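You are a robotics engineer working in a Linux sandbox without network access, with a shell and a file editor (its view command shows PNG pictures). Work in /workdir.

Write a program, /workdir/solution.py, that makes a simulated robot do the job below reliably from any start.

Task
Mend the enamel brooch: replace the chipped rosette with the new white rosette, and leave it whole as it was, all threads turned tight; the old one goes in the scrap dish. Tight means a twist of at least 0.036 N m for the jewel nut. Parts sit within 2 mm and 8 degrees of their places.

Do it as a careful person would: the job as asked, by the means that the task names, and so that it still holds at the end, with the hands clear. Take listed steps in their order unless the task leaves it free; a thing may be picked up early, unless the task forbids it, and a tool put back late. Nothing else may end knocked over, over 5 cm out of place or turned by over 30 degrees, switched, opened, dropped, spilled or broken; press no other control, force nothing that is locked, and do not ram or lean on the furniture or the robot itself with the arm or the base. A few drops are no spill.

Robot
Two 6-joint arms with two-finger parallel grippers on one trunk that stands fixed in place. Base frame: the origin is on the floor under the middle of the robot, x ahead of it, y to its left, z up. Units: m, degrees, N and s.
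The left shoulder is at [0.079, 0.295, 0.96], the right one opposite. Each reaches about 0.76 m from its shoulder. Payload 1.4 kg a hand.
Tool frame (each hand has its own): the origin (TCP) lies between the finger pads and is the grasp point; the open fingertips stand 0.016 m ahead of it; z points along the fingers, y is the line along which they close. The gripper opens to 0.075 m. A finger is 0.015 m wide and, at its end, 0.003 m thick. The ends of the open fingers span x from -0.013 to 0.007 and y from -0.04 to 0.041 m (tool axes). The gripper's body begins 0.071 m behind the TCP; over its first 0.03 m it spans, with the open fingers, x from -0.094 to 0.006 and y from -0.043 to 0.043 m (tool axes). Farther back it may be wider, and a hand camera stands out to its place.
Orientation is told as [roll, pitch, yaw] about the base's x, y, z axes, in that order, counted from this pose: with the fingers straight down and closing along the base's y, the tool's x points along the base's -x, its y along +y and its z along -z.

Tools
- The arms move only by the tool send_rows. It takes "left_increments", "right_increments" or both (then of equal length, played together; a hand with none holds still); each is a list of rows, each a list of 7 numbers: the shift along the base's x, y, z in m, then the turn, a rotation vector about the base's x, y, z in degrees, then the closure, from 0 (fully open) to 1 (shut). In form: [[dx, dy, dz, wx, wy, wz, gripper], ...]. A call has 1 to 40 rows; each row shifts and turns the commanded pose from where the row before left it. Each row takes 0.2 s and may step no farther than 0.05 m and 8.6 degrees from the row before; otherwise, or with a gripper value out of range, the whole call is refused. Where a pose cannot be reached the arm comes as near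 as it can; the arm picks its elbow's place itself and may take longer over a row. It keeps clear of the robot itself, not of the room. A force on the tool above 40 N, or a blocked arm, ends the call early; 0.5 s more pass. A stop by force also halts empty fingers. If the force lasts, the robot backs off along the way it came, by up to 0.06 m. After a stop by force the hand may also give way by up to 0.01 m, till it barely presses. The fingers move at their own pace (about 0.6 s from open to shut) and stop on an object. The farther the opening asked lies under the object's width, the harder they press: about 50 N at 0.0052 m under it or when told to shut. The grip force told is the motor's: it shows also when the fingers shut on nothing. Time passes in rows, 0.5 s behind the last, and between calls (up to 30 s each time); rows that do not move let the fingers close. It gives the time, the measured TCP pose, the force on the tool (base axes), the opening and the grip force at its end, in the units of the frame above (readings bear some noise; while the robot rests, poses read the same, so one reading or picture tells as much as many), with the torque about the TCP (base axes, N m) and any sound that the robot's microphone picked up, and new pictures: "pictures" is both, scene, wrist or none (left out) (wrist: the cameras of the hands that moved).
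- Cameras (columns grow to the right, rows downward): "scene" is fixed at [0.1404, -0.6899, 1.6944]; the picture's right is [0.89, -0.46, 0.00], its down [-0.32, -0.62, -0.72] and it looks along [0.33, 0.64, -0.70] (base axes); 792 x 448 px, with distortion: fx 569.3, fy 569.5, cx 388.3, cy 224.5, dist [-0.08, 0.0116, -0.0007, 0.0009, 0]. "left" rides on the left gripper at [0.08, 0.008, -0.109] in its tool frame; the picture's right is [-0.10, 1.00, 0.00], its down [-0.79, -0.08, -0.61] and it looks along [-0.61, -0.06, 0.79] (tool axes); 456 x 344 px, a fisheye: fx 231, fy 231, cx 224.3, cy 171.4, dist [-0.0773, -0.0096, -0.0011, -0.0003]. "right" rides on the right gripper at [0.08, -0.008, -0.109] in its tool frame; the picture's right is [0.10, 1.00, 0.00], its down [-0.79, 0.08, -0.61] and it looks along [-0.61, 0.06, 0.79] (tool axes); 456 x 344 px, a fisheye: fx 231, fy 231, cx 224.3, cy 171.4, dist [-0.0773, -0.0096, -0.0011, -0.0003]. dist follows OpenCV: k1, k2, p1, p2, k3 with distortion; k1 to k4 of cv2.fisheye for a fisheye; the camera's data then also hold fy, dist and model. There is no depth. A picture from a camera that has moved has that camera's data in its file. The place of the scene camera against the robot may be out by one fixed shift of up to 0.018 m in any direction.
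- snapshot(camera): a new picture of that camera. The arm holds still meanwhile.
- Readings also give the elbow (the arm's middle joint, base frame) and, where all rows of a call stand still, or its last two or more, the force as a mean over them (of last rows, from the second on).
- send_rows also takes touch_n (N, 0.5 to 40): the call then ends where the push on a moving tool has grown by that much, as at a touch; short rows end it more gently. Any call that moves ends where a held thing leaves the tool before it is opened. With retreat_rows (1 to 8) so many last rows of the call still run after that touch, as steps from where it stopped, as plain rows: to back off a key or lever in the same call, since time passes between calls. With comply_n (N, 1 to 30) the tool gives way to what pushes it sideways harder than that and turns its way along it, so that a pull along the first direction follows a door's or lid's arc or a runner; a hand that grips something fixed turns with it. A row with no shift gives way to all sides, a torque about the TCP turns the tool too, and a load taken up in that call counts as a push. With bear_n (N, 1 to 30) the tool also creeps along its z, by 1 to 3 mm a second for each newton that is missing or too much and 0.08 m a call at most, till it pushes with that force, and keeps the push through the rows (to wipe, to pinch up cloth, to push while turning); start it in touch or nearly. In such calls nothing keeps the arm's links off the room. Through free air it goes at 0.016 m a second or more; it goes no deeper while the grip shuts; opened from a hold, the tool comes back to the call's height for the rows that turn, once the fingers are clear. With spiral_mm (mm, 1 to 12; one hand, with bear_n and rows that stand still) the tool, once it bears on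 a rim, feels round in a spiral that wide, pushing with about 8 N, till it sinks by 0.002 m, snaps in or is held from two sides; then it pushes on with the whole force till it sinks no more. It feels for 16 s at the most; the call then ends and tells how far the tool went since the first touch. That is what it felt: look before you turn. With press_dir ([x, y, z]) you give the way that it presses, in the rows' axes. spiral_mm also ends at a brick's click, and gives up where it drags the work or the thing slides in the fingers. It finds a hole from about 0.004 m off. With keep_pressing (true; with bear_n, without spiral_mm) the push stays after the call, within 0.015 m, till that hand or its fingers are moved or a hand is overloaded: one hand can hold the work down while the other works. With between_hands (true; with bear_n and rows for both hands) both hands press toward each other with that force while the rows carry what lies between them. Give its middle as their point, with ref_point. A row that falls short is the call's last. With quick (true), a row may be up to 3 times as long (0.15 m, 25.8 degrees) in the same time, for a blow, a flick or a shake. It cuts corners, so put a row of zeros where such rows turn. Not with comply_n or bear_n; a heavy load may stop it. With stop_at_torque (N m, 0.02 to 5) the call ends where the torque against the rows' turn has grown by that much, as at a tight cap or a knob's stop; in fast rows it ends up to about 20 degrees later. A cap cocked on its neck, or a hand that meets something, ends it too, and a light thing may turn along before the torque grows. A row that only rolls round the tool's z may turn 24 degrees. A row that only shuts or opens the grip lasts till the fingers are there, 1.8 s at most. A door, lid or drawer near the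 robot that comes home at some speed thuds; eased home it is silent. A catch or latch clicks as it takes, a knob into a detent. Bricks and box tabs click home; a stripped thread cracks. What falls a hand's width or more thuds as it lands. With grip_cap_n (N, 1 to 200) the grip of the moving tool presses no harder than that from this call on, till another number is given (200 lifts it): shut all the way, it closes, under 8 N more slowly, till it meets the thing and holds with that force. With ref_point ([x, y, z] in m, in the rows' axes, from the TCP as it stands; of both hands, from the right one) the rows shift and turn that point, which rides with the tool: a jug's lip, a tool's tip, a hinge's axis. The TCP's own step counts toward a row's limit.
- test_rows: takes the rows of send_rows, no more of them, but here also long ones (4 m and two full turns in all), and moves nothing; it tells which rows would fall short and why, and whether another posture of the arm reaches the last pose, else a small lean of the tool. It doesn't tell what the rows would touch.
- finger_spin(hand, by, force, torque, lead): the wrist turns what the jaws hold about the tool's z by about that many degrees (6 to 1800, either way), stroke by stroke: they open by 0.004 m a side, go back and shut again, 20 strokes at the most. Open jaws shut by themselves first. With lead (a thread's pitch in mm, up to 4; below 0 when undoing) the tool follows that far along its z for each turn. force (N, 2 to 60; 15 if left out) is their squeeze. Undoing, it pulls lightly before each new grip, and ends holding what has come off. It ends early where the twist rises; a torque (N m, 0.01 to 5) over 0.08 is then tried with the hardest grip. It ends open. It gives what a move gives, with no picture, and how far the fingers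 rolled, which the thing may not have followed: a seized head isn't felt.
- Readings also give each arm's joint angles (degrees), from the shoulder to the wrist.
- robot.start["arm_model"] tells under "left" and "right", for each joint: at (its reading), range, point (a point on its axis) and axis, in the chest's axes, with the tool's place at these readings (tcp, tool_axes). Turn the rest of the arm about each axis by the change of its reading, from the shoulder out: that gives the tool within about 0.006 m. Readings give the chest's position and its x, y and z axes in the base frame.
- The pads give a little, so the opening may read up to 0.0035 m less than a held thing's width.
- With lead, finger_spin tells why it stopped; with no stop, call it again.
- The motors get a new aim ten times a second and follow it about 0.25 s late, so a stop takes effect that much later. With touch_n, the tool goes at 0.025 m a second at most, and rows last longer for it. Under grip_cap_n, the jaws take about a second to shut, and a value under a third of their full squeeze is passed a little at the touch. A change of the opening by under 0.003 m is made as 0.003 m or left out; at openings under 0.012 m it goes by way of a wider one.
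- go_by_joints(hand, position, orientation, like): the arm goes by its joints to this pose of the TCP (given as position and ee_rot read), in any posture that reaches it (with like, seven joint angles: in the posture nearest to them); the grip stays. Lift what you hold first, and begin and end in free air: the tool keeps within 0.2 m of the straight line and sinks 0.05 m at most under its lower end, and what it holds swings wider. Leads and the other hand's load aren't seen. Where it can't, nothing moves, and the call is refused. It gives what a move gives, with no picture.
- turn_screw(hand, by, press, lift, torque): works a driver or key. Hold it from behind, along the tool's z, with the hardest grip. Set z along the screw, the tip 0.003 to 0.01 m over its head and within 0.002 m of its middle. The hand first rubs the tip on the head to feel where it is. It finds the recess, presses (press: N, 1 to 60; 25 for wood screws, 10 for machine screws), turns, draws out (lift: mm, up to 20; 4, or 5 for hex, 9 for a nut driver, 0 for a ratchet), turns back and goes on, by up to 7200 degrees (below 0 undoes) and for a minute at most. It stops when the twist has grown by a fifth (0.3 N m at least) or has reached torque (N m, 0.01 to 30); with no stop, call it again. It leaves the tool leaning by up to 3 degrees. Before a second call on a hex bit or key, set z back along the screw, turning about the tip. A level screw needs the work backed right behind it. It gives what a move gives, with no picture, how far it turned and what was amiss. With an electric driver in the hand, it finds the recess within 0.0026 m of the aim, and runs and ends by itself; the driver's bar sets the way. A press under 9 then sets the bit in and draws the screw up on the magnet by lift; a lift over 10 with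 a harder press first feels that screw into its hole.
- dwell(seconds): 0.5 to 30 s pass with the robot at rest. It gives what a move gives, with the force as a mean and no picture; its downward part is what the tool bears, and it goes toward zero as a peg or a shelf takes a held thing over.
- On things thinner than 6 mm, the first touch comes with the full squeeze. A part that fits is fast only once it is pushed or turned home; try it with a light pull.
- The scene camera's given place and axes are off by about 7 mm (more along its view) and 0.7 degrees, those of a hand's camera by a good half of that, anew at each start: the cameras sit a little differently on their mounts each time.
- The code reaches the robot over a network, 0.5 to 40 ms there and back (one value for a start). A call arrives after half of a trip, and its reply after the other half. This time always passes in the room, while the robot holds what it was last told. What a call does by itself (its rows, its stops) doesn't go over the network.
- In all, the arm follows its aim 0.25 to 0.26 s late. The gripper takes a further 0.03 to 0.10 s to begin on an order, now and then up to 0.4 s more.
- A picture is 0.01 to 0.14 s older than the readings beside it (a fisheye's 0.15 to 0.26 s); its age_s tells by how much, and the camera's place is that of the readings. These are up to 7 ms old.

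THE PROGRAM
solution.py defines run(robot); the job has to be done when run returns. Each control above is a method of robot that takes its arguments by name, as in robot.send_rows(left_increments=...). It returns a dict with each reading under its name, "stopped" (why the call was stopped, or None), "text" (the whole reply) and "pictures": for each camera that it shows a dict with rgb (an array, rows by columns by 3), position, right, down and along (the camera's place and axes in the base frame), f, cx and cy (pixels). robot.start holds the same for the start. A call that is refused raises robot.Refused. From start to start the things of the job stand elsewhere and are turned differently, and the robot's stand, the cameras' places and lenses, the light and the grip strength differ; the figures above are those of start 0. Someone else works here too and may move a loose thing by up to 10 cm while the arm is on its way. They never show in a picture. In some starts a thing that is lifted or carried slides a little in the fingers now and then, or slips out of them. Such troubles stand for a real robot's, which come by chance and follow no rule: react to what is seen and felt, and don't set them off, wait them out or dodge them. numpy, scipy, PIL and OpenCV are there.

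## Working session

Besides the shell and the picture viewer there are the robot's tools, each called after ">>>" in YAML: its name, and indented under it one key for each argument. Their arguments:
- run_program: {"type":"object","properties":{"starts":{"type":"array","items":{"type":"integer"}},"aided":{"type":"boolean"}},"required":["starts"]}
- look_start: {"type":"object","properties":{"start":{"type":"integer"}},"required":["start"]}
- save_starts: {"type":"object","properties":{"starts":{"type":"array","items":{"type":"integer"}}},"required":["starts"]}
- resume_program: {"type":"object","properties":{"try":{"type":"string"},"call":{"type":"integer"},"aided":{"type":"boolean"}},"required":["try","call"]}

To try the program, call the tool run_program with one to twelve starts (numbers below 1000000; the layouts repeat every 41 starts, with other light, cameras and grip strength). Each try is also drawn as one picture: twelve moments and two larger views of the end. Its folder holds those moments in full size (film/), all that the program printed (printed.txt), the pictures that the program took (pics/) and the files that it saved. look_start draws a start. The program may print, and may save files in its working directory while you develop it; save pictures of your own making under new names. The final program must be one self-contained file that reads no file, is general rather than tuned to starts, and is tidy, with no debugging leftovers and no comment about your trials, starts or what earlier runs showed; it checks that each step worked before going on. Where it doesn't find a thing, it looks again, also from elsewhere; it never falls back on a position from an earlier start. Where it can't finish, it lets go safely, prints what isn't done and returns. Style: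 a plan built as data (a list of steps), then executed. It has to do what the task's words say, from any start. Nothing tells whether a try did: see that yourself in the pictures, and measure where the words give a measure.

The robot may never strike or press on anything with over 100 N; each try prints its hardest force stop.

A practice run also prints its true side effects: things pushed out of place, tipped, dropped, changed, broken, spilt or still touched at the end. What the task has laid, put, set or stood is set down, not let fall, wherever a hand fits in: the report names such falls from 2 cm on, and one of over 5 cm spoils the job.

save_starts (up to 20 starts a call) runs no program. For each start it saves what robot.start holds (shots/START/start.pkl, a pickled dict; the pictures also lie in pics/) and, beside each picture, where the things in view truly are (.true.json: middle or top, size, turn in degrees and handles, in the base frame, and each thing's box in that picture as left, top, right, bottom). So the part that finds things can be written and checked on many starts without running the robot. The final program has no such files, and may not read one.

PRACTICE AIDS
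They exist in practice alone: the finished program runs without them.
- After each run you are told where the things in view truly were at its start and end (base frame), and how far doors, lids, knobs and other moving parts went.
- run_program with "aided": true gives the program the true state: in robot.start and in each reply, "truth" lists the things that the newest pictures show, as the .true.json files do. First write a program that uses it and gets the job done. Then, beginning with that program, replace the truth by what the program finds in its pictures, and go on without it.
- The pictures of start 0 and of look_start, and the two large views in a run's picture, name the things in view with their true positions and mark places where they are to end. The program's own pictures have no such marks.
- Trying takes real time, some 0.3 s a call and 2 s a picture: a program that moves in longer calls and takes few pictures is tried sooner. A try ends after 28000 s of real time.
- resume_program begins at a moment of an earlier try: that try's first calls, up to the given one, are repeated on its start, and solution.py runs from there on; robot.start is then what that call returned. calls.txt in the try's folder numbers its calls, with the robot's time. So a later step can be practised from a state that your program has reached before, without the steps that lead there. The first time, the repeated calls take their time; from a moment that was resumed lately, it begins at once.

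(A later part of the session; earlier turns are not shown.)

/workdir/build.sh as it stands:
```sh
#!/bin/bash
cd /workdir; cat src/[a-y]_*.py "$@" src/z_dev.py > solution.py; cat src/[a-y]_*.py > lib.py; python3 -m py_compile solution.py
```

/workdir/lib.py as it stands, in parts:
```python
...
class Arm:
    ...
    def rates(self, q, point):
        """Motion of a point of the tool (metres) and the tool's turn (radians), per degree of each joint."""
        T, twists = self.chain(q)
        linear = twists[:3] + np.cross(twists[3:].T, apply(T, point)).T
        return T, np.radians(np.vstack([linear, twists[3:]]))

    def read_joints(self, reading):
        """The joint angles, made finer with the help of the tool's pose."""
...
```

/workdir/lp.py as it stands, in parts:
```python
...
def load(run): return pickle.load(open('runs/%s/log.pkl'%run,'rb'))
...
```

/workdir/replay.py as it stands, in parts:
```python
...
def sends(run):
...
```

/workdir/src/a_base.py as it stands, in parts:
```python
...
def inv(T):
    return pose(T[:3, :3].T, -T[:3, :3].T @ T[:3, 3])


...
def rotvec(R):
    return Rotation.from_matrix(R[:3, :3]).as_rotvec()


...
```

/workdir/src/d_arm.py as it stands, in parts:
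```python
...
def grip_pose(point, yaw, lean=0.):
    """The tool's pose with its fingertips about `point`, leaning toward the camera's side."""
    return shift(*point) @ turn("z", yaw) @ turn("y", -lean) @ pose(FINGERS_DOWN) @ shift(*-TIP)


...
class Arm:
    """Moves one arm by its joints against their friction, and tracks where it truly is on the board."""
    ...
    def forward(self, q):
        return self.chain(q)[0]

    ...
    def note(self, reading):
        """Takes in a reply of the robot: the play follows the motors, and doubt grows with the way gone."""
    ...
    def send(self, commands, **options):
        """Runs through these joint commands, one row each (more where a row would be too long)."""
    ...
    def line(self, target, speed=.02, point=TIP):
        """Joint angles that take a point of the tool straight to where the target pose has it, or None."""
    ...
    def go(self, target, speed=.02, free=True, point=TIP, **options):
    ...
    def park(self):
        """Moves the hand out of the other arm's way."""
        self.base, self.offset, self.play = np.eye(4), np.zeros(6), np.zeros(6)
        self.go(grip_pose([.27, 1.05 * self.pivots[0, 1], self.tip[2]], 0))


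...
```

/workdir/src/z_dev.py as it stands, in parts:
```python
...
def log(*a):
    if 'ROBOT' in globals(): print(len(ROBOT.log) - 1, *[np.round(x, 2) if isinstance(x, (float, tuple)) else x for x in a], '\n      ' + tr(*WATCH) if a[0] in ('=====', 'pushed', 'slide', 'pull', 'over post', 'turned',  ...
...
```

```bash
cd /workdir; mkdir -p exp; cat > exp/e1.py <<'E'


def run(robot):
    rng = np.random.default_rng(1)
    arm = Arm(robot, "left"); Arm(robot, "right").park()
    arm.go(grip_pose([.41, .03, .759 + .11], -20))
    home = arm.q.copy(); out = []
    P = np.array([.75, 2.5, 1.4, 1.15, 1.5, 1.2]); sg = np.array([1, 1, -1, 1, 1, 1])
    bias = np.zeros(6)
    for rep in range(14):
        for n, a0, a1 in ((6, 1.3, .7), (12, 1.4, .6), (12, 1.1, .7), (20, 1.4, .4), (8, 1.8, .5)):
            q0 = arm.q.copy(); tgt = home + rng.uniform(-.4, .4, 6)
            amp = np.linspace(a0, a1, n) * (-1.) ** np.arange(n)
            cmds = [tgt + a * P * sg for a in amp] + [tgt]
            rows, last = [], arm.forward(arm.command)
            for q in cmds:
                T = arm.forward(q); rows.append([*map(float, np.r_[T[:3, 3] - last[:3, 3], np.degrees(rotvec(T @ inv(last)))]), 0.]); last = T
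            big = max(max(np.linalg.norm(r[:3]) / .05, np.linalg.norm(r[3:6]) / 8.6) for r in rows)
            r = robot.send_rows(left_increments=rows, **({"quick": True} if big > .99 else {}))
            arm.note(r); arm.command = tgt.copy()
            out.append((n, a0, a1, q0, tgt, arm.q.copy(), r["time"]))
            print(n, a0, a1, "big %.2f" % big, "before", q0 - tgt, "after", arm.q - tgt, r["time"], r["stopped"])
            if r["stopped"]: arm.command = arm.q.copy()
    import pickle; pickle.dump(out, open("out.pkl", "wb"))
E
./build.sh exp/e1.py
```

```text
(no output)
```

>>> run_program:
  starts: [2]
  aided: true

```text
start 2: the program ran to its end; ended at 221 s after 72 calls; force stops 0; side effects: none; picture: runs/023_start2/film.png
truly, at the start (base frame, m): new white rosette middle [0.368, 0.125, 0.77], turned -80.0 degrees; pink rosette middle [0.408, 0.03, 0.794], turned -90.0 degrees; yellow rosette middle [0.408, 0.03, 0.8], turned -90.0 degrees; jewel nut middle [0.408, 0.03, 0.809], turned -90.0 degrees; chipped rosette middle [0.408, 0.03, 0.789], turned -90.0 degrees; scrap dish top [0.428, -0.13, 0.763], turned 180.0 degrees; brooch back middle [0.397, 0.03, 0.791], turned -90.0 degrees; scrap dish middle [0.428, -0.13, 0.768], turned -90.0 degrees; brooch board middle [0.408, 0.03, 0.766], turned -90.0 degrees; orange earring card middle [0.58, 0.25, 0.753], turned -85.0 degrees; brooch leaflet middle [0.652, -0.02, 0.883], turned -90.0 degrees; padded mailer middle [0.63, -0.32, 0.757], turned -88.0 degrees; purple earring card middle [0.665, 0.245, 0.753], turned -94.0 degrees
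truly, at the end (base frame, m): new white rosette middle [0.368, 0.125, 0.77], turned -80.0 degrees; pink rosette middle [0.408, 0.03, 0.794], turned -90.0 degrees; yellow rosette middle [0.408, 0.03, 0.8], turned -90.0 degrees; jewel nut middle [0.408, 0.03, 0.809], turned -90.0 degrees; chipped rosette middle [0.408, 0.03, 0.789], turned -90.0 degrees; scrap dish top [0.428, -0.13, 0.763], turned 180.0 degrees; brooch back middle [0.397, 0.03, 0.791], turned -90.0 degrees; brooch board middle [0.408, 0.03, 0.766], turned -90.0 degrees; scrap dish middle [0.428, -0.13, 0.768], turned -90.0 degrees; brooch leaflet middle [0.652, -0.02, 0.883], turned -90.0 degrees; orange earring card middle [0.58, 0.25, 0.753], turned -85.0 degrees; purple earring card middle [0.665, 0.245, 0.753], turned -94.0 degrees; scarf middle [0.464, -0.544, 0.773], its own corners [[0.435, -0.571, 0.755], [0.385, -0.63, 0.797], [0.397, -0.458, 0.75], [0.499, -0.441, 0.75]], 23% lying open; green earring card middle [0.75, 0.25, 0.753], turned -88.0 degrees; padded mailer middle [0.63, -0.32, 0.757], turned -88.0 degrees; thank you card middle [0.65, 0.375, 0.75], turned -94.0 degrees
 0.5 big 1.09 before [-0.13 -0.55  1.04 -0.61  0.24  0.66] after [-0.06 -0.49  2.01 -0.67  0.29  0.1 ] 159.8 None
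6 1.3 0.7 big 0.79 before [ 0.24 -0.17  1.84 -0.47  0.01 -0.23] after [ 0.11 -0.04  0.68 -0.08  0.07 -0.1 ] 161.7 None
12 1.4 0.6 big 0.87 before [-0.44  0.04  0.45  0.28  0.1  -0.08] after [-0.15  0.13  0.36  0.1   0.27 -0.03] 164.9 None
12 1.1 0.7 big 0.69 before [ 0.13  0.29  0.71 -0.61  0.06 -0.05] after [-0.01  0.21  1.22 -0.35  0.12  0.07] 168.0 None
20 1.4 0.4 big 0.87 before [ 0.44  0.36  1.37  0.3  -0.14  0.54] after [ 0.17  0.03  0.98 -0.06  0.07  0.06] 172.8 None
8 1.8 0.5 big 1.09 before [-0.07  0.03  0.63  0.01  0.8  -0.01] after [ 0.    0.37  0.6  -0.01  0.37  0.14] 175.1 None
6 1.3 0.7 big 0.79 before [ 0.08 -0.04  0.46 -0.19  0.2  -0.46] after [-0.01  0.12 -0.34  0.21  0.25 -0.11] 177.0 None
12 1.4 0.6 big 0.87 before [-0.39  0.48 -0.34 -0.24  0.33  0.05] after [-0.16  0.32  0.79 -0.11  0.32  0.02] 180.2 None
12 1.1 0.7 big 0.69 before [0.28 0.23 1.04 0.14 0.08 0.09] after [ 0.08  0.14  1.3  -0.33  0.08  0.03] 183.3 None
20 1.4 0.4 big 0.88 before [ 0.06 -0.29  1.48 -0.64  0.05  0.22] after [ 0.08 -0.14  0.59 -0.    0.27  0.08] 188.0 None
8 1.8 0.5 big 1.09 before [0.11 0.09 0.52 0.23 0.28 0.3 ] after [0.07 0.28 0.59 0.13 0.26 0.12] 190.3 None
6 1.3 0.7 big 0.79 before [-0.46  0.63  0.23 -0.02 -0.08 -0.38] after [-0.19  0.27  1.74 -0.44  0.01 -0.05] 192.3 None
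12 1.4 0.6 big 0.87 before [ 0.34 -0.04  2.05 -0.3   0.44 -0.06] after [ 0.12  0.11  0.43 -0.2   0.34  0.14] 195.4 None
12 1.1 0.7 big 0.69 before [ 0.09  0.19  0.35 -0.03  0.55 -0.1 ] after [ 0.09  0.09  1.18 -0.25  0.21  0.11] 198.5 None
20 1.4 0.4 big 0.88 before [-0.3  -0.3   1.32 -0.67 -0.34  0.1 ] after [-0.12 -0.29  1.42 -0.53 -0.06  0.13] 203.3 None
8 1.8 0.5 big 1.09 before [ 0.27 -0.01  1.4  -0.26  0.39  0.83] after [ 0.12  0.03  1.5  -0.31  0.33  0.21] 205.6 None
6 1.3 0.7 big 0.79 before [-0.1  -0.1   1.51 -0.6   0.2   0.05] after [-0.02 -0.09  0.89 -0.38  0.25  0.14] 207.5 None
12 1.4 0.6 big 0.87 before [-0.29  0.05  0.98  0.18 -0.18 -0.39] after [-0.19  0.05  0.71 -0.2   0.01  0.01] 210.8 None
12 1.1 0.7 big 0.69 before [-0.06  0.2   0.36 -0.14  0.51  0.35] after [-0.09  0.12  0.92 -0.15  0.29  0.18] 213.9 None
20 1.4 0.4 big 0.88 before [ 0.1   0.06  0.71 -0.11  0.06  0.58] after [0.08 0.15 0.46 0.09 0.15 0.17] 218.6 None
8 1.8 0.5 big 1.09 before [ 0.33  0.27  0.45 -0.36 -0.05  0.16] after [0.21 0.48 0.02 0.12 0.27 0.15] 220.9 None
real 113 cpu 1 calls 73
```

```bash
cd /workdir; cat > /tmp/a.py <<'E'
import pickle,numpy as np
np.set_printoptions(precision=2,suppress=True,linewidth=220,sign=' ',floatmode='fixed')
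O=pickle.load(open('runs/023_start2/out.pkl','rb'))
import collections
G=collections.defaultdict(list)
for n,a0,a1,q0,t,q,_ in O: G[n,a0,a1].append((q0,t,q))
for k,v in G.items():
    v=np.array(v); e=v[:,2]-v[:,1]; print(k,'mean',e.mean(0),'sd',e.std(0))
    b=v[:,0]-v[:,1]; print('   slope',np.array([np.polyfit(b[:,j],e[:,j],1)[0] for j in range(6)]))
Q=np.array([o[5] for o in O]);T=np.array([o[4] for o in O])
for j in range(6): print(j,np.sort(Q[:,j]))
print(np.corrcoef((Q-T).T))
E
python3 /tmp/a.py
```

```text
(6, 1.3, 0.7) mean [-0.00  0.16  0.67 -0.15  0.27  0.02] sd [ 0.11  0.24  0.64  0.26  0.16  0.09]
   slope [ 0.32  0.63  0.44  0.64  0.46  0.26]
(12, 1.4, 0.6) mean [ 0.02  0.16  0.75 -0.07  0.22  0.04] sd [ 0.16  0.25  0.52  0.22  0.13  0.07]
   slope [ 0.40  0.63  0.30  0.59  0.39  0.20]
(12, 1.1, 0.7) mean [-0.04  0.03  0.84 -0.12  0.20  0.04] sd [ 0.09  0.21  0.53  0.21  0.11  0.10]
   slope [ 0.28  0.79  0.52  0.29  0.41  0.25]
(20, 1.4, 0.4) mean [ 0.03  0.05  0.78 -0.07  0.20  0.01] sd [ 0.12  0.21  0.37  0.19  0.11  0.11]
   slope [ 0.51  0.60  0.43  0.27  0.33  0.10]
(8, 1.8, 0.5) mean [-0.00  0.22  0.89 -0.12  0.28  0.10] sd [ 0.10  0.24  0.59  0.25  0.07  0.10]
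   slope [ 0.28  0.39  0.87  0.43  0.19  0.16]
0 [ 35.61  35.62  35.64  35.65  35.65  35.69  35.71  35.72  35.72  35.73  35.74  35.75  35.76  35.77  35.77  35.77  35.77  35.79  35.79  35.79  35.79  35.79  35.79  35.80  35.80  35.81  35.81  35.81  35.81  35.85  35.87
  35.87  35.88  35.88  35.90  35.90  35.90  35.90  35.92  35.93  35.94  35.95  35.95  35.96  35.96  35.98  35.98  35.99  35.99  35.99  36.01  36.02  36.03  36.03  36.05  36.05  36.06  36.07  36.08  36.09  36.10  36.11
  36.11  36.11  36.14  36.14  36.14  36.21  36.22  36.25]
1 [ 53.18  53.20  53.22  53.24  53.24  53.28  53.29  53.29  53.31  53.36  53.38  53.41  53.41  53.42  53.42  53.44  53.45  53.45  53.48  53.48  53.48  53.49  53.50  53.51  53.51  53.51  53.52  53.53  53.53  53.53  53.53
  53.54  53.54  53.57  53.58  53.58  53.59  53.59  53.59  53.60  53.66  53.66  53.67  53.68  53.68  53.69  53.71  53.71  53.73  53.75  53.75  53.75  53.76  53.77  53.78  53.80  53.80  53.81  53.81  53.82  53.82  53.84
  53.85  53.91  53.96  54.01  54.01  54.07  54.09  54.13]
2 [ 48.21  48.31  48.40  48.43  48.48  48.50  48.52  48.63  48.63  48.68  48.68  48.69  48.88  48.90  48.91  48.91  48.92  48.92  48.93  48.93  48.93  48.97  48.97  48.99  49.02  49.03  49.09  49.12  49.12  49.20  49.20
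  49.20  49.21  49.21  49.23  49.23  49.24  49.29  49.29  49.29  49.30  49.33  49.36  49.40  49.41  49.42  49.46  49.49  49.49  49.53  49.53  49.58  49.60  49.63  49.70  49.70  49.71  49.77  49.79  49.80  49.90  49.91
  49.92  50.02  50.11  50.12  50.13  50.16  50.38  50.50]
3 [ 77.71  77.78  77.79  77.80  77.81  77.81  77.81  77.83  77.87  77.87  77.87  77.87  77.87  77.88  77.90  77.90  77.90  77.90  77.92  77.94  77.95  77.95  77.96  77.97  77.97  77.99  77.99  77.99  77.99  78.00  78.00
  78.00  78.00  78.01  78.02  78.02  78.02  78.07  78.09  78.10  78.10  78.11  78.12  78.14  78.14  78.17  78.17  78.19  78.19  78.20  78.21  78.21  78.21  78.22  78.23  78.26  78.27  78.27  78.28  78.29  78.33  78.40
  78.41  78.44  78.48  78.51  78.64  78.68  78.70  78.80]
4 [ 89.73  89.75  89.78  89.78  89.80  89.81  89.83  89.85  89.86  89.87  89.88  89.89  89.90  89.90  89.90  89.90  89.91  89.94  89.94  89.96  89.98  89.98  89.99  89.99  90.00  90.01  90.01  90.01  90.01  90.01  90.01
  90.02  90.02  90.02  90.02  90.03  90.05  90.06  90.06  90.08  90.08  90.08  90.08  90.09  90.10  90.10  90.11  90.11  90.11  90.12  90.12  90.12  90.14  90.17  90.17  90.18  90.18  90.18  90.20  90.22  90.23  90.23
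  90.26  90.29  90.29  90.31  90.39  90.40  90.50  90.52]
5 [ 15.80  15.88  15.88  15.90  15.95  15.97  15.98  15.99  16.00  16.00  16.01  16.01  16.01  16.01  16.02  16.02  16.02  16.03  16.05  16.10  16.11  16.11  16.14  16.15  16.17  16.17  16.18  16.18  16.20  16.20  16.20
  16.22  16.22  16.22  16.23  16.23  16.26  16.27  16.28  16.29  16.29  16.30  16.30  16.31  16.31  16.32  16.32  16.33  16.34  16.34  16.36  16.37  16.41  16.41  16.43  16.43  16.50  16.50  16.52  16.52  16.53  16.56
  16.60  16.61  16.61  16.62  16.68  16.70  16.71  16.73]
[[ 1.00  0.15  0.03 -0.04  0.14  0.43]
 [ 0.15  1.00 -0.43  0.44  0.14  0.03]
 [ 0.03 -0.43  1.00 -0.82  0.02  0.27]
 [-0.04  0.44 -0.82  1.00  0.10 -0.22]
 [ 0.14  0.14  0.02  0.10  1.00  0.22]
 [ 0.43  0.03  0.27 -0.22  0.22  1.00]]
```

```bash
cd /workdir; cat > /tmp/a.py <<'E'
import pickle,sys
sys.path.insert(0,'/workdir')
from lib import *
np.set_printoptions(precision=2,suppress=True,linewidth=200,floatmode='fixed',sign=' ')
L=pickle.load(open('runs/007_start2/log.pkl','rb'))
class R: start=L[0][2]
a=Arm(R,'left'); X=[];Y=[]
for n,k,o in L:
    if k is None or 'q' not in k: continue
    q=a.read_joints(o); T,J=a.rates(q,np.zeros(3)); J=np.degrees(J)
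    X.append(k['q'][-1]-q); Y.append(J.T@np.r_[o['left_ft_force'],o['left_wrist_torque']])
X=np.array(X);Y=np.array(Y); print(q)
A=np.c_[X,np.ones(len(X))]; B=np.linalg.lstsq(A,Y,rcond=None)[0]; print(B.T); print((Y-A@B).std(0), X.std(0))
O=pickle.load(open('runs/023_start2/out.pkl','rb')); L=pickle.load(open('runs/023_start2/log.pkl','rb'))[-len(O):]
X=[];Y=[]
for (n,a0,a1,q0,t,q,_),(_,k,o) in zip(O,L):
    T,J=a.rates(q,np.zeros(3)); J=np.degrees(J)
    X.append(t-q); Y.append(J.T@np.r_[o['left_ft_force'],o['left_wrist_torque']])
X=np.array(X);Y=np.array(Y)
A=np.c_[X,np.ones(len(X))]; B=np.linalg.lstsq(A,Y,rcond=None)[0]; print(B.T); print((Y-A@B).std(0), X.std(0))
print(o['text'])
E
python3 /tmp/a.py
```

```text
[ 31.07  44.87  65.60  68.82  89.41  37.40]
[[-0.17  0.04 -0.11 -0.10 -0.05  0.07 -0.03]
 [ 0.08  0.01 -0.54 -0.23  0.09  0.02 -0.09]
 [ 0.31  0.44 -0.74 -0.52  0.18 -0.04 -0.14]
 [ 0.28  0.48 -0.45 -0.44  0.13 -0.06 -0.09]
 [ 0.08 -0.00  0.01  0.02 -0.02 -0.01  0.00]
 [-0.05 -0.05  0.05  0.03 -0.03 -0.04  0.02]]
[ 0.22  0.30  0.48  0.35  0.09  0.05] [ 0.18  0.56  0.31  0.30  0.36  0.24]
[[-0.40  0.14  0.06  0.13 -0.01  0.03  0.06]
 [-0.77  0.50 -0.38 -1.10  0.01  0.84 -0.03]
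 [-1.26  1.19 -0.39 -1.65  0.38  1.35  0.05]
 [-1.03  1.12 -0.22 -1.27  0.48  1.05  0.07]
 [ 0.13 -0.02 -0.02 -0.10  0.02 -0.02  0.00]
 [-0.02 -0.06  0.02  0.10 -0.02 -0.10  0.00]]
[ 0.21  0.41  0.60  0.48  0.08  0.04] [ 0.12  0.24  0.54  0.23  0.13  0.10]
time: 220.9
left_position: [0.4088, 0.0347, 0.8815]
left_ee_rot: [0.7, 1.0, -19.8]
left_ft_force: [1.8, -1.7, 0.5]
left_wrist_torque: [0.02, -0.01, 0.0]
left_gripper_width: 0.075
left_grip_force: 0.0
left_joint angles: [35.8, 53.7, 0.0, 48.9, 78.5, 90.4, 16.0]
left_elbow: [0.2492, 0.1641, 1.116]
right_position: [0.2698, -0.3151, 0.9936]
right_ee_rot: [0.1, -0.1, -0.1]
right_ft_force: [0.3, 0.8, 0.1]
right_wrist_torque: [-0.02, -0.01, -0.01]
right_gripper_width: 0.075
right_grip_force: 0.2
right_joint angles: [-3.4, -3.9, 0.0, 105.2, 78.6, 89.9, -3.3]
right_elbow: [0.062, -0.2999, 1.2232]
left joints allow a turn about the tool's z of: [140.0, -100.0]
chest position: [-0.0001, 0.0, 0.9601]
chest axes: [[1.0, 0.0, 0.0], [0.0, 1.0, 0.0], [0.0, 0.0, 1.0]]
```

```bash
cd /workdir; cat > /tmp/a.py <<'E'
import pickle,numpy as np,cv2
np.set_printoptions(precision=2,suppress=True,linewidth=220,sign=' ',floatmode='fixed')
D=pickle.load(open('runs/022_start2/sends.pkl','rb'))
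N=[d for d in D if d['nudge'] is not None and d['nudge'][1]]
W=np.array([d['nudge'][0] for d in N]);G=np.array([d['q1']-d['q0'] for d in N]);P=np.array([d['cmds'][0]-d['q0'] for d in N]);I=np.array([d['i'] for d in N])
img=np.full((800,1500,3),255,np.uint8)
for j in range(6):
    act=np.abs(W[:,j])>.035
    e=(G-W)[act,j]; print(j,act.sum(),'err sd %.2f med %.2f'%(e.std(),np.median(np.abs(e))),'idle drift mean %.2f sd %.2f'%(G[~act,j].mean(),G[~act,j].std()))
    x0,y0=j%3*500+250,j//3*400+200
    cv2.line(img,(x0-240,y0),(x0+240,y0),(0,0,0));cv2.line(img,(x0,y0-190),(x0,y0+190),(0,0,0))
    for k in range(-4,5): cv2.line(img,(x0+k*55,y0-3),(x0+k*55,y0+3),(0,0,0))
    for k in (-1,-.5,.5,1): cv2.line(img,(x0-3,int(y0+k*120)),(x0+3,int(y0+k*120)),(0,0,0))
    for p,g,i in zip(P[:,j],G[:,j],I):
        t=i/620; cv2.circle(img,(int(x0+p*55),int(y0-g*120)),3,(int(255*(1-t)),0,int(255*t)),-1)
cv2.imwrite('my/v.png',img)
E
python3 /tmp/a.py
```

```text
0 14 err sd 0.12 med 0.08 idle drift mean -0.00 sd 0.05
1 92 err sd 0.26 med 0.16 idle drift mean -0.00 sd 0.03
2 74 err sd 0.30 med 0.20 idle drift mean 0.02 sd 0.12
3 128 err sd 0.20 med 0.14 idle drift mean -0.00 sd 0.07
4 85 err sd 0.09 med 0.06 idle drift mean -0.00 sd 0.03
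5 135 err sd 0.12 med 0.07 idle drift mean 0.00 sd 0.03
```

View /workdir/my/v.png

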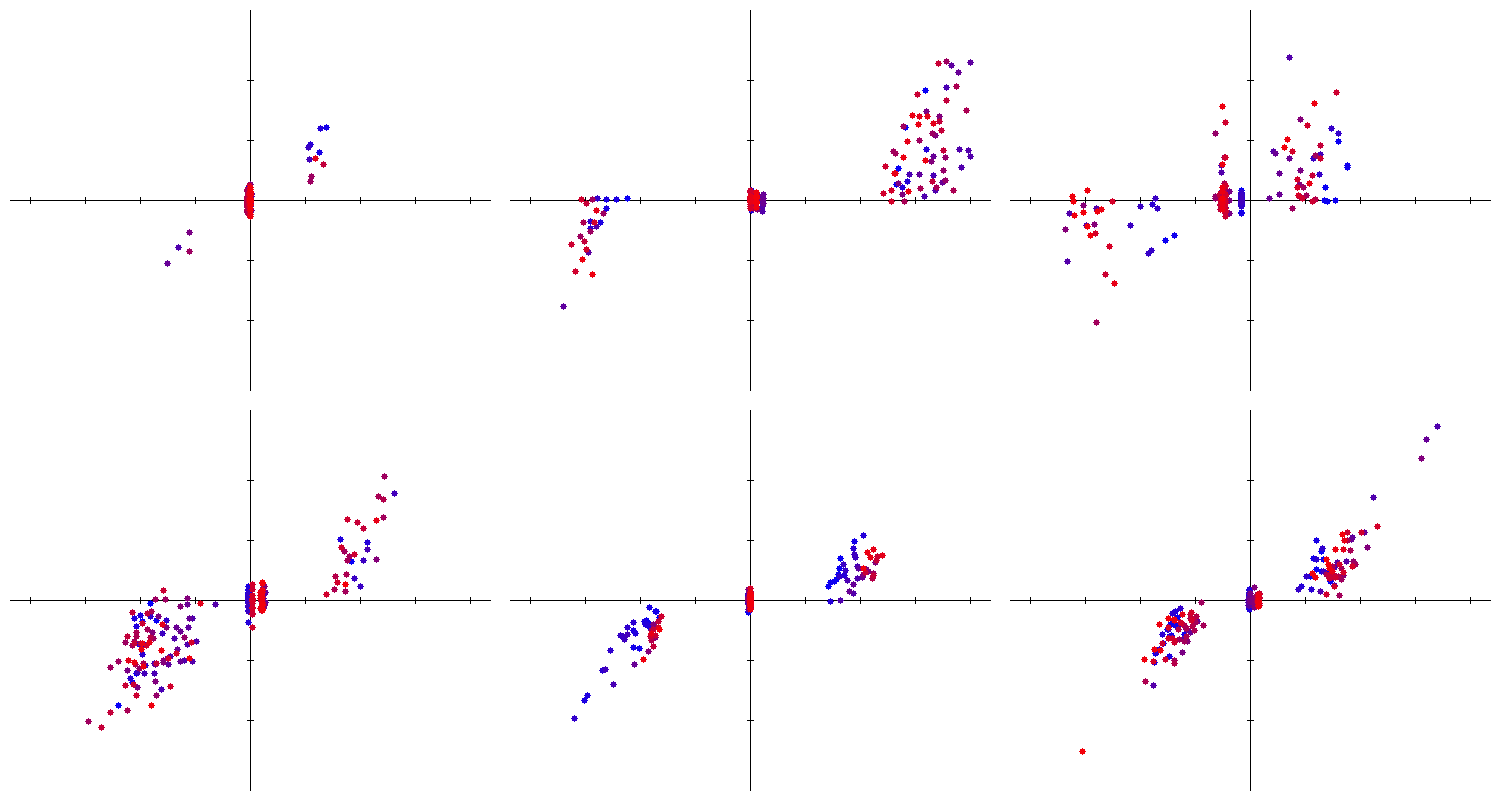

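```bash
cd /workdir; cat > exp/e2.py <<'E'


def run(robot):
    rng = np.random.default_rng(1)
    arm = Arm(robot, "left"); Arm(robot, "right").park()
    arm.go(grip_pose([.41, .03, .759 + .08], -20))
    home = arm.q.copy(); out = []
    P = np.array([.75, 2.6, 1.6, 1.3, 1.5, 1.2])
    bias = np.array([0, -.1, -.85, .1, -.2, 0])
    for kind in "ABC":
        for j in (1, 2, 3):
            for rep in range(36):
                q0 = arm.q.copy(); s = np.sign(home[j] - q0[j] + rng.normal(0, .5)); e = np.eye(6)[j]
                rest = q0 + bias
                if kind == "A": a = s * P[j] * rng.uniform(.8, 1.3); cmds = [rest + a * e, rest + .2 * s * e]
                if kind == "B": a = s * P[j] * rng.uniform(.9, 1.6); cmds = [rest + a * e, rest - .4 * P[j] * s * e, rest + .2 * s * e]
                if kind == "C": a = s * P[j] * rng.uniform(.55, 1.); cmds = [rest + a * e, rest + a * e, rest + .2 * s * e]
                arm.send(cmds)
                out.append((kind, j, a, q0, arm.q.copy()))
                print(kind, j, "%.2f" % a, arm.q - q0)
    import pickle; pickle.dump(out, open("out.pkl", "wb"))
E
./build.sh exp/e2.py
```

```text
(no output)
```

>>> run_program:
  starts: [2]
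  aided: true

```text
start 2: the program ran to its end; ended at 360 s after 326 calls; force stops 0; side effects: none; picture: runs/024_start2/film.png
truly, at the start (base frame, m): new white rosette middle [0.368, 0.125, 0.77], turned -80.0 degrees; pink rosette middle [0.408, 0.03, 0.794], turned -90.0 degrees; yellow rosette middle [0.408, 0.03, 0.8], turned -90.0 degrees; jewel nut middle [0.408, 0.03, 0.809], turned -90.0 degrees; chipped rosette middle [0.408, 0.03, 0.789], turned -90.0 degrees; scrap dish top [0.428, -0.13, 0.763], turned 180.0 degrees; brooch back middle [0.397, 0.03, 0.791], turned -90.0 degrees; scrap dish middle [0.428, -0.13, 0.768], turned -90.0 degrees; brooch board middle [0.408, 0.03, 0.766], turned -90.0 degrees; orange earring card middle [0.58, 0.25, 0.753], turned -85.0 degrees; brooch leaflet middle [0.652, -0.02, 0.883], turned -90.0 degrees; padded mailer middle [0.63, -0.32, 0.757], turned -88.0 degrees; purple earring card middle [0.665, 0.245, 0.753], turned -94.0 degrees
truly, at the end (base frame, m): new white rosette middle [0.368, 0.125, 0.77], turned -80.0 degrees; pink rosette middle [0.408, 0.03, 0.794], turned -90.0 degrees; yellow rosette middle [0.408, 0.03, 0.8], turned -90.0 degrees; jewel nut middle [0.408, 0.03, 0.809], turned -90.0 degrees; chipped rosette middle [0.408, 0.03, 0.789], turned -90.0 degrees; scrap dish top [0.428, -0.13, 0.763], turned 180.0 degrees; brooch leaflet middle [0.652, -0.02, 0.883], turned -90.0 degrees; brooch back middle [0.397, 0.03, 0.791], turned -90.0 degrees; scrap dish middle [0.428, -0.13, 0.768], turned -90.0 degrees; brooch board middle [0.408, 0.03, 0.766], turned -90.0 degrees; scarf middle [0.464, -0.544, 0.773], its own corners [[0.435, -0.571, 0.755],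 [0.385, -0.63, 0.797], [0.397, -0.458, 0.75], [0.499, -0.441, 0.75]], 23% lying open; padded mailer middle [0.63, -0.32, 0.757], turned -88.0 degrees; label printer print button middle [0.869, 0.012, 0.837], slid to -0.0 (shut 0.0, open 0.002); orange earring card middle [0.58, 0.25, 0.753], turned -85.0 degrees; label printer power button middle [0.869, 0.08, 0.837], slid to -0.0 (shut 0.0, open 0.002); purple earring card middle [0.665, 0.245, 0.753], turned -94.0 degrees
truly, parts that move: label printer print button slides from 0 (shut) to 2 (open) mm: -0 at the start, -0 to -0 on the way, -0 at the end; label printer power button slides from 0 (shut) to 2 (open) mm: -0 at the start, -0 to -0 on the way, -0 at the end
-0.04 -0.33  0.52 -0.26 -0.04 -0.03]
C 2 1.42 [ 0.02  0.3  -0.6   0.3   0.05  0.01]
C 2 1.47 [-0.02 -0.1  -2.69  0.32 -0.05  0.  ]
C 2 1.34 [-0.02  0.8  -1.61  0.87  0.03  0.03]
C 2 1.03 [ 0.07 -0.07 -0.29 -0.1  -0.02 -0.03]
C 2 0.93 [ 0.04 -0.99  3.57 -1.36  0.02  0.02]
C 2 0.93 [-0.01  0.13  2.42 -0.37 -0.    0.  ]
C 2 1.48 [ 0.   -0.66  2.81 -0.66  0.02 -0.  ]
C 2 0.97 [-0.06  0.29 -2.33  0.48 -0.04 -0.08]
C 2 1.27 [-0.04  0.75 -2.99  0.87  0.    0.01]
C 2 1.03 [ 0.03 -0.15  0.39 -0.17  0.04  0.07]
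C 2 1.51 [ 0.01  0.51 -1.9   0.58 -0.02  0.01]
C 2 1.24 [ 0.   -0.24  0.34 -0.28 -0.03 -0.01]
C 2 1.05 [ 0.01  0.36 -0.82  0.4   0.04  0.03]
C 2 1.23 [-0.01 -0.02 -0.34 -0.04 -0.02 -0.01]
C 2 1.14 [-0.05 -0.17  0.32 -0.19 -0.02 -0.02]
C 2 1.15 [-0.04 -0.8   2.79 -1.02 -0.05 -0.01]
C 3 1.25 [ 0.08 -0.09  0.83 -0.06  0.04 -0.01]
C 3 1.29 [ 0.03  0.8  -2.1   0.9  -0.   -0.  ]
C 3 1.20 [ 0.02 -0.36  0.27 -0.31  0.03  0.03]
C 3 0.87 [ 0.03 -0.24  0.93 -0.21  0.04 -0.02]
C 3 0.94 [-0.05  0.57 -1.23  0.58 -0.04  0.02]
C 3 0.82 [-0.02 -0.23  0.41 -0.26  0.01 -0.02]
C 3 0.91 [-0.04  0.3  -0.67  0.34  0.01  0.03]
C 3 0.84 [-0.01 -0.45  0.6  -0.44 -0.05 -0.05]
C 3 0.94 [-0.02 -0.09  0.61 -0.09  0.    0.01]
C 3 0.74 [-0.01  0.26 -0.52  0.29 -0.   -0.  ]
C 3 1.27 [ 0.06 -0.36  1.78 -0.44  0.04  0.  ]
C 3 0.81 [-0.01 -0.1   0.21 -0.09 -0.   -0.01]
C 3 0.76 [-0.01  0.16 -0.34  0.17  0.01  0.04]
C 3 0.93 [-0.04 -0.49  0.51 -0.48 -0.01 -0.03]
C 3 1.24 [ 0.01  0.36 -0.32  0.4   0.01  0.02]
C 3 1.25 [-0.01  0.42 -1.14  0.46 -0.03 -0.06]
C 3 1.06 [ 0.06 -0.27 -0.01 -0.14  0.02  0.01]
C 3 0.74 [ 0.1  -0.15  0.29 -0.18  0.    0.05]
C 3 1.02 [-0.03 -0.    0.29 -0.   -0.04 -0.01]
C 3 0.97 [-0.    0.34 -0.7   0.37  0.   -0.  ]
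C 3 0.84 [-0.03 -0.01 -0.11 -0.    0.04  0.02]
C 3 0.81 [ 0.02 -0.44  0.28 -0.22 -0.   -0.01]
C 3 0.88 [ 0.02  0.01  0.03  0.04 -0.01  0.02]
C 3 1.20 [-0.04 -0.48  2.33 -0.47 -0.01 -0.04]
C 3 1.07 [ 0.03  0.34 -0.59  0.38  0.03  0.03]
C 3 0.98 [-0.05  0.02 -0.02  0.02 -0.01 -0.07]
C 3 1.19 [ 0.04 -0.54  1.63 -0.62 -0.01  0.03]
C 3 1.01 [-0.04 -0.12 -0.15 -0.04  0.   -0.04]
C 3 1.02 [0.03 0.32 0.55 0.34 0.01 0.01]
C 3 1.30 [ 0.01  0.05  0.24 -0.04  0.02  0.  ]
C 3 0.89 [-0.05 -0.1  -0.57  0.34 -0.03 -0.02]
C 3 0.93 [ 0.    0.29 -0.6   0.31  0.    0.  ]
C 3 1.02 [ 0.01  0.1  -1.72  0.28  0.01  0.02]
C 3 1.24 [ 0.01 -0.24  0.1  -0.25 -0.   -0.01]
C 3 0.93 [-0.03 -0.15  0.72 -0.14  0.01  0.04]
C 3 0.78 [-0.02 -0.1   1.09 -0.12 -0.01 -0.03]
real 220 cpu 1 calls 327
```

```bash
cd /workdir; cat > /tmp/a.py <<'E'
import pickle,numpy as np,cv2,sys
np.set_printoptions(precision=2,suppress=True,linewidth=220,sign=' ',floatmode='fixed')
O=pickle.load(open('runs/%s/out.pkl'%sys.argv[1],'rb'))
img=np.full((900,1500,3),255,np.uint8)
for r,kind in enumerate('ABC'):
  for c,j in enumerate((1,2,3)):
    x0,y0=c*500+250,r*300+150
    cv2.line(img,(x0-240,y0),(x0+240,y0),(0,0,0));cv2.line(img,(x0,y0-140),(x0,y0+140),(0,0,0))
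    for k in range(-4,5): cv2.line(img,(x0+k*55,y0-3),(x0+k*55,y0+3),(0,0,0))
    for k in (-1,-.5,.5,1): cv2.line(img,(x0-3,int(y0+k*120)),(x0+3,int(y0+k*120)),(0,0,0))
    last=0; V=[o for o in O if o[0]==kind and o[1]==j]
    for _,_,a,q0,q in V:
        cv2.circle(img,(int(x0+a*55),int(y0-(q-q0)[j]*120)),3,(255,0,0) if last*a>0 else (0,0,255),-1); last=a
    print(kind,j,'others sd',np.array([o[4]-o[3] for o in V]).std(0))
cv2.imwrite('my/v.png',img)
E
python3 /tmp/a.py 024_start2
```

```text
A 1 others sd [ 0.04  0.22  0.18  0.06  0.03  0.02]
A 2 others sd [ 0.03  0.05  0.13  0.05  0.01  0.02]
A 3 others sd [ 0.04  0.04  0.27  0.20  0.03  0.03]
B 1 others sd [ 0.05  0.62  1.39  0.63  0.03  0.02]
B 2 others sd [ 0.04  0.48  1.58  0.63  0.02  0.03]
B 3 others sd [ 0.04  0.61  1.91  0.77  0.04  0.03]
C 1 others sd [ 0.05  0.68  1.74  0.61  0.03  0.03]
C 2 others sd [ 0.04  0.41  1.61  0.51  0.03  0.03]
C 3 others sd [ 0.04  0.32  0.89  0.34  0.02  0.03]
```

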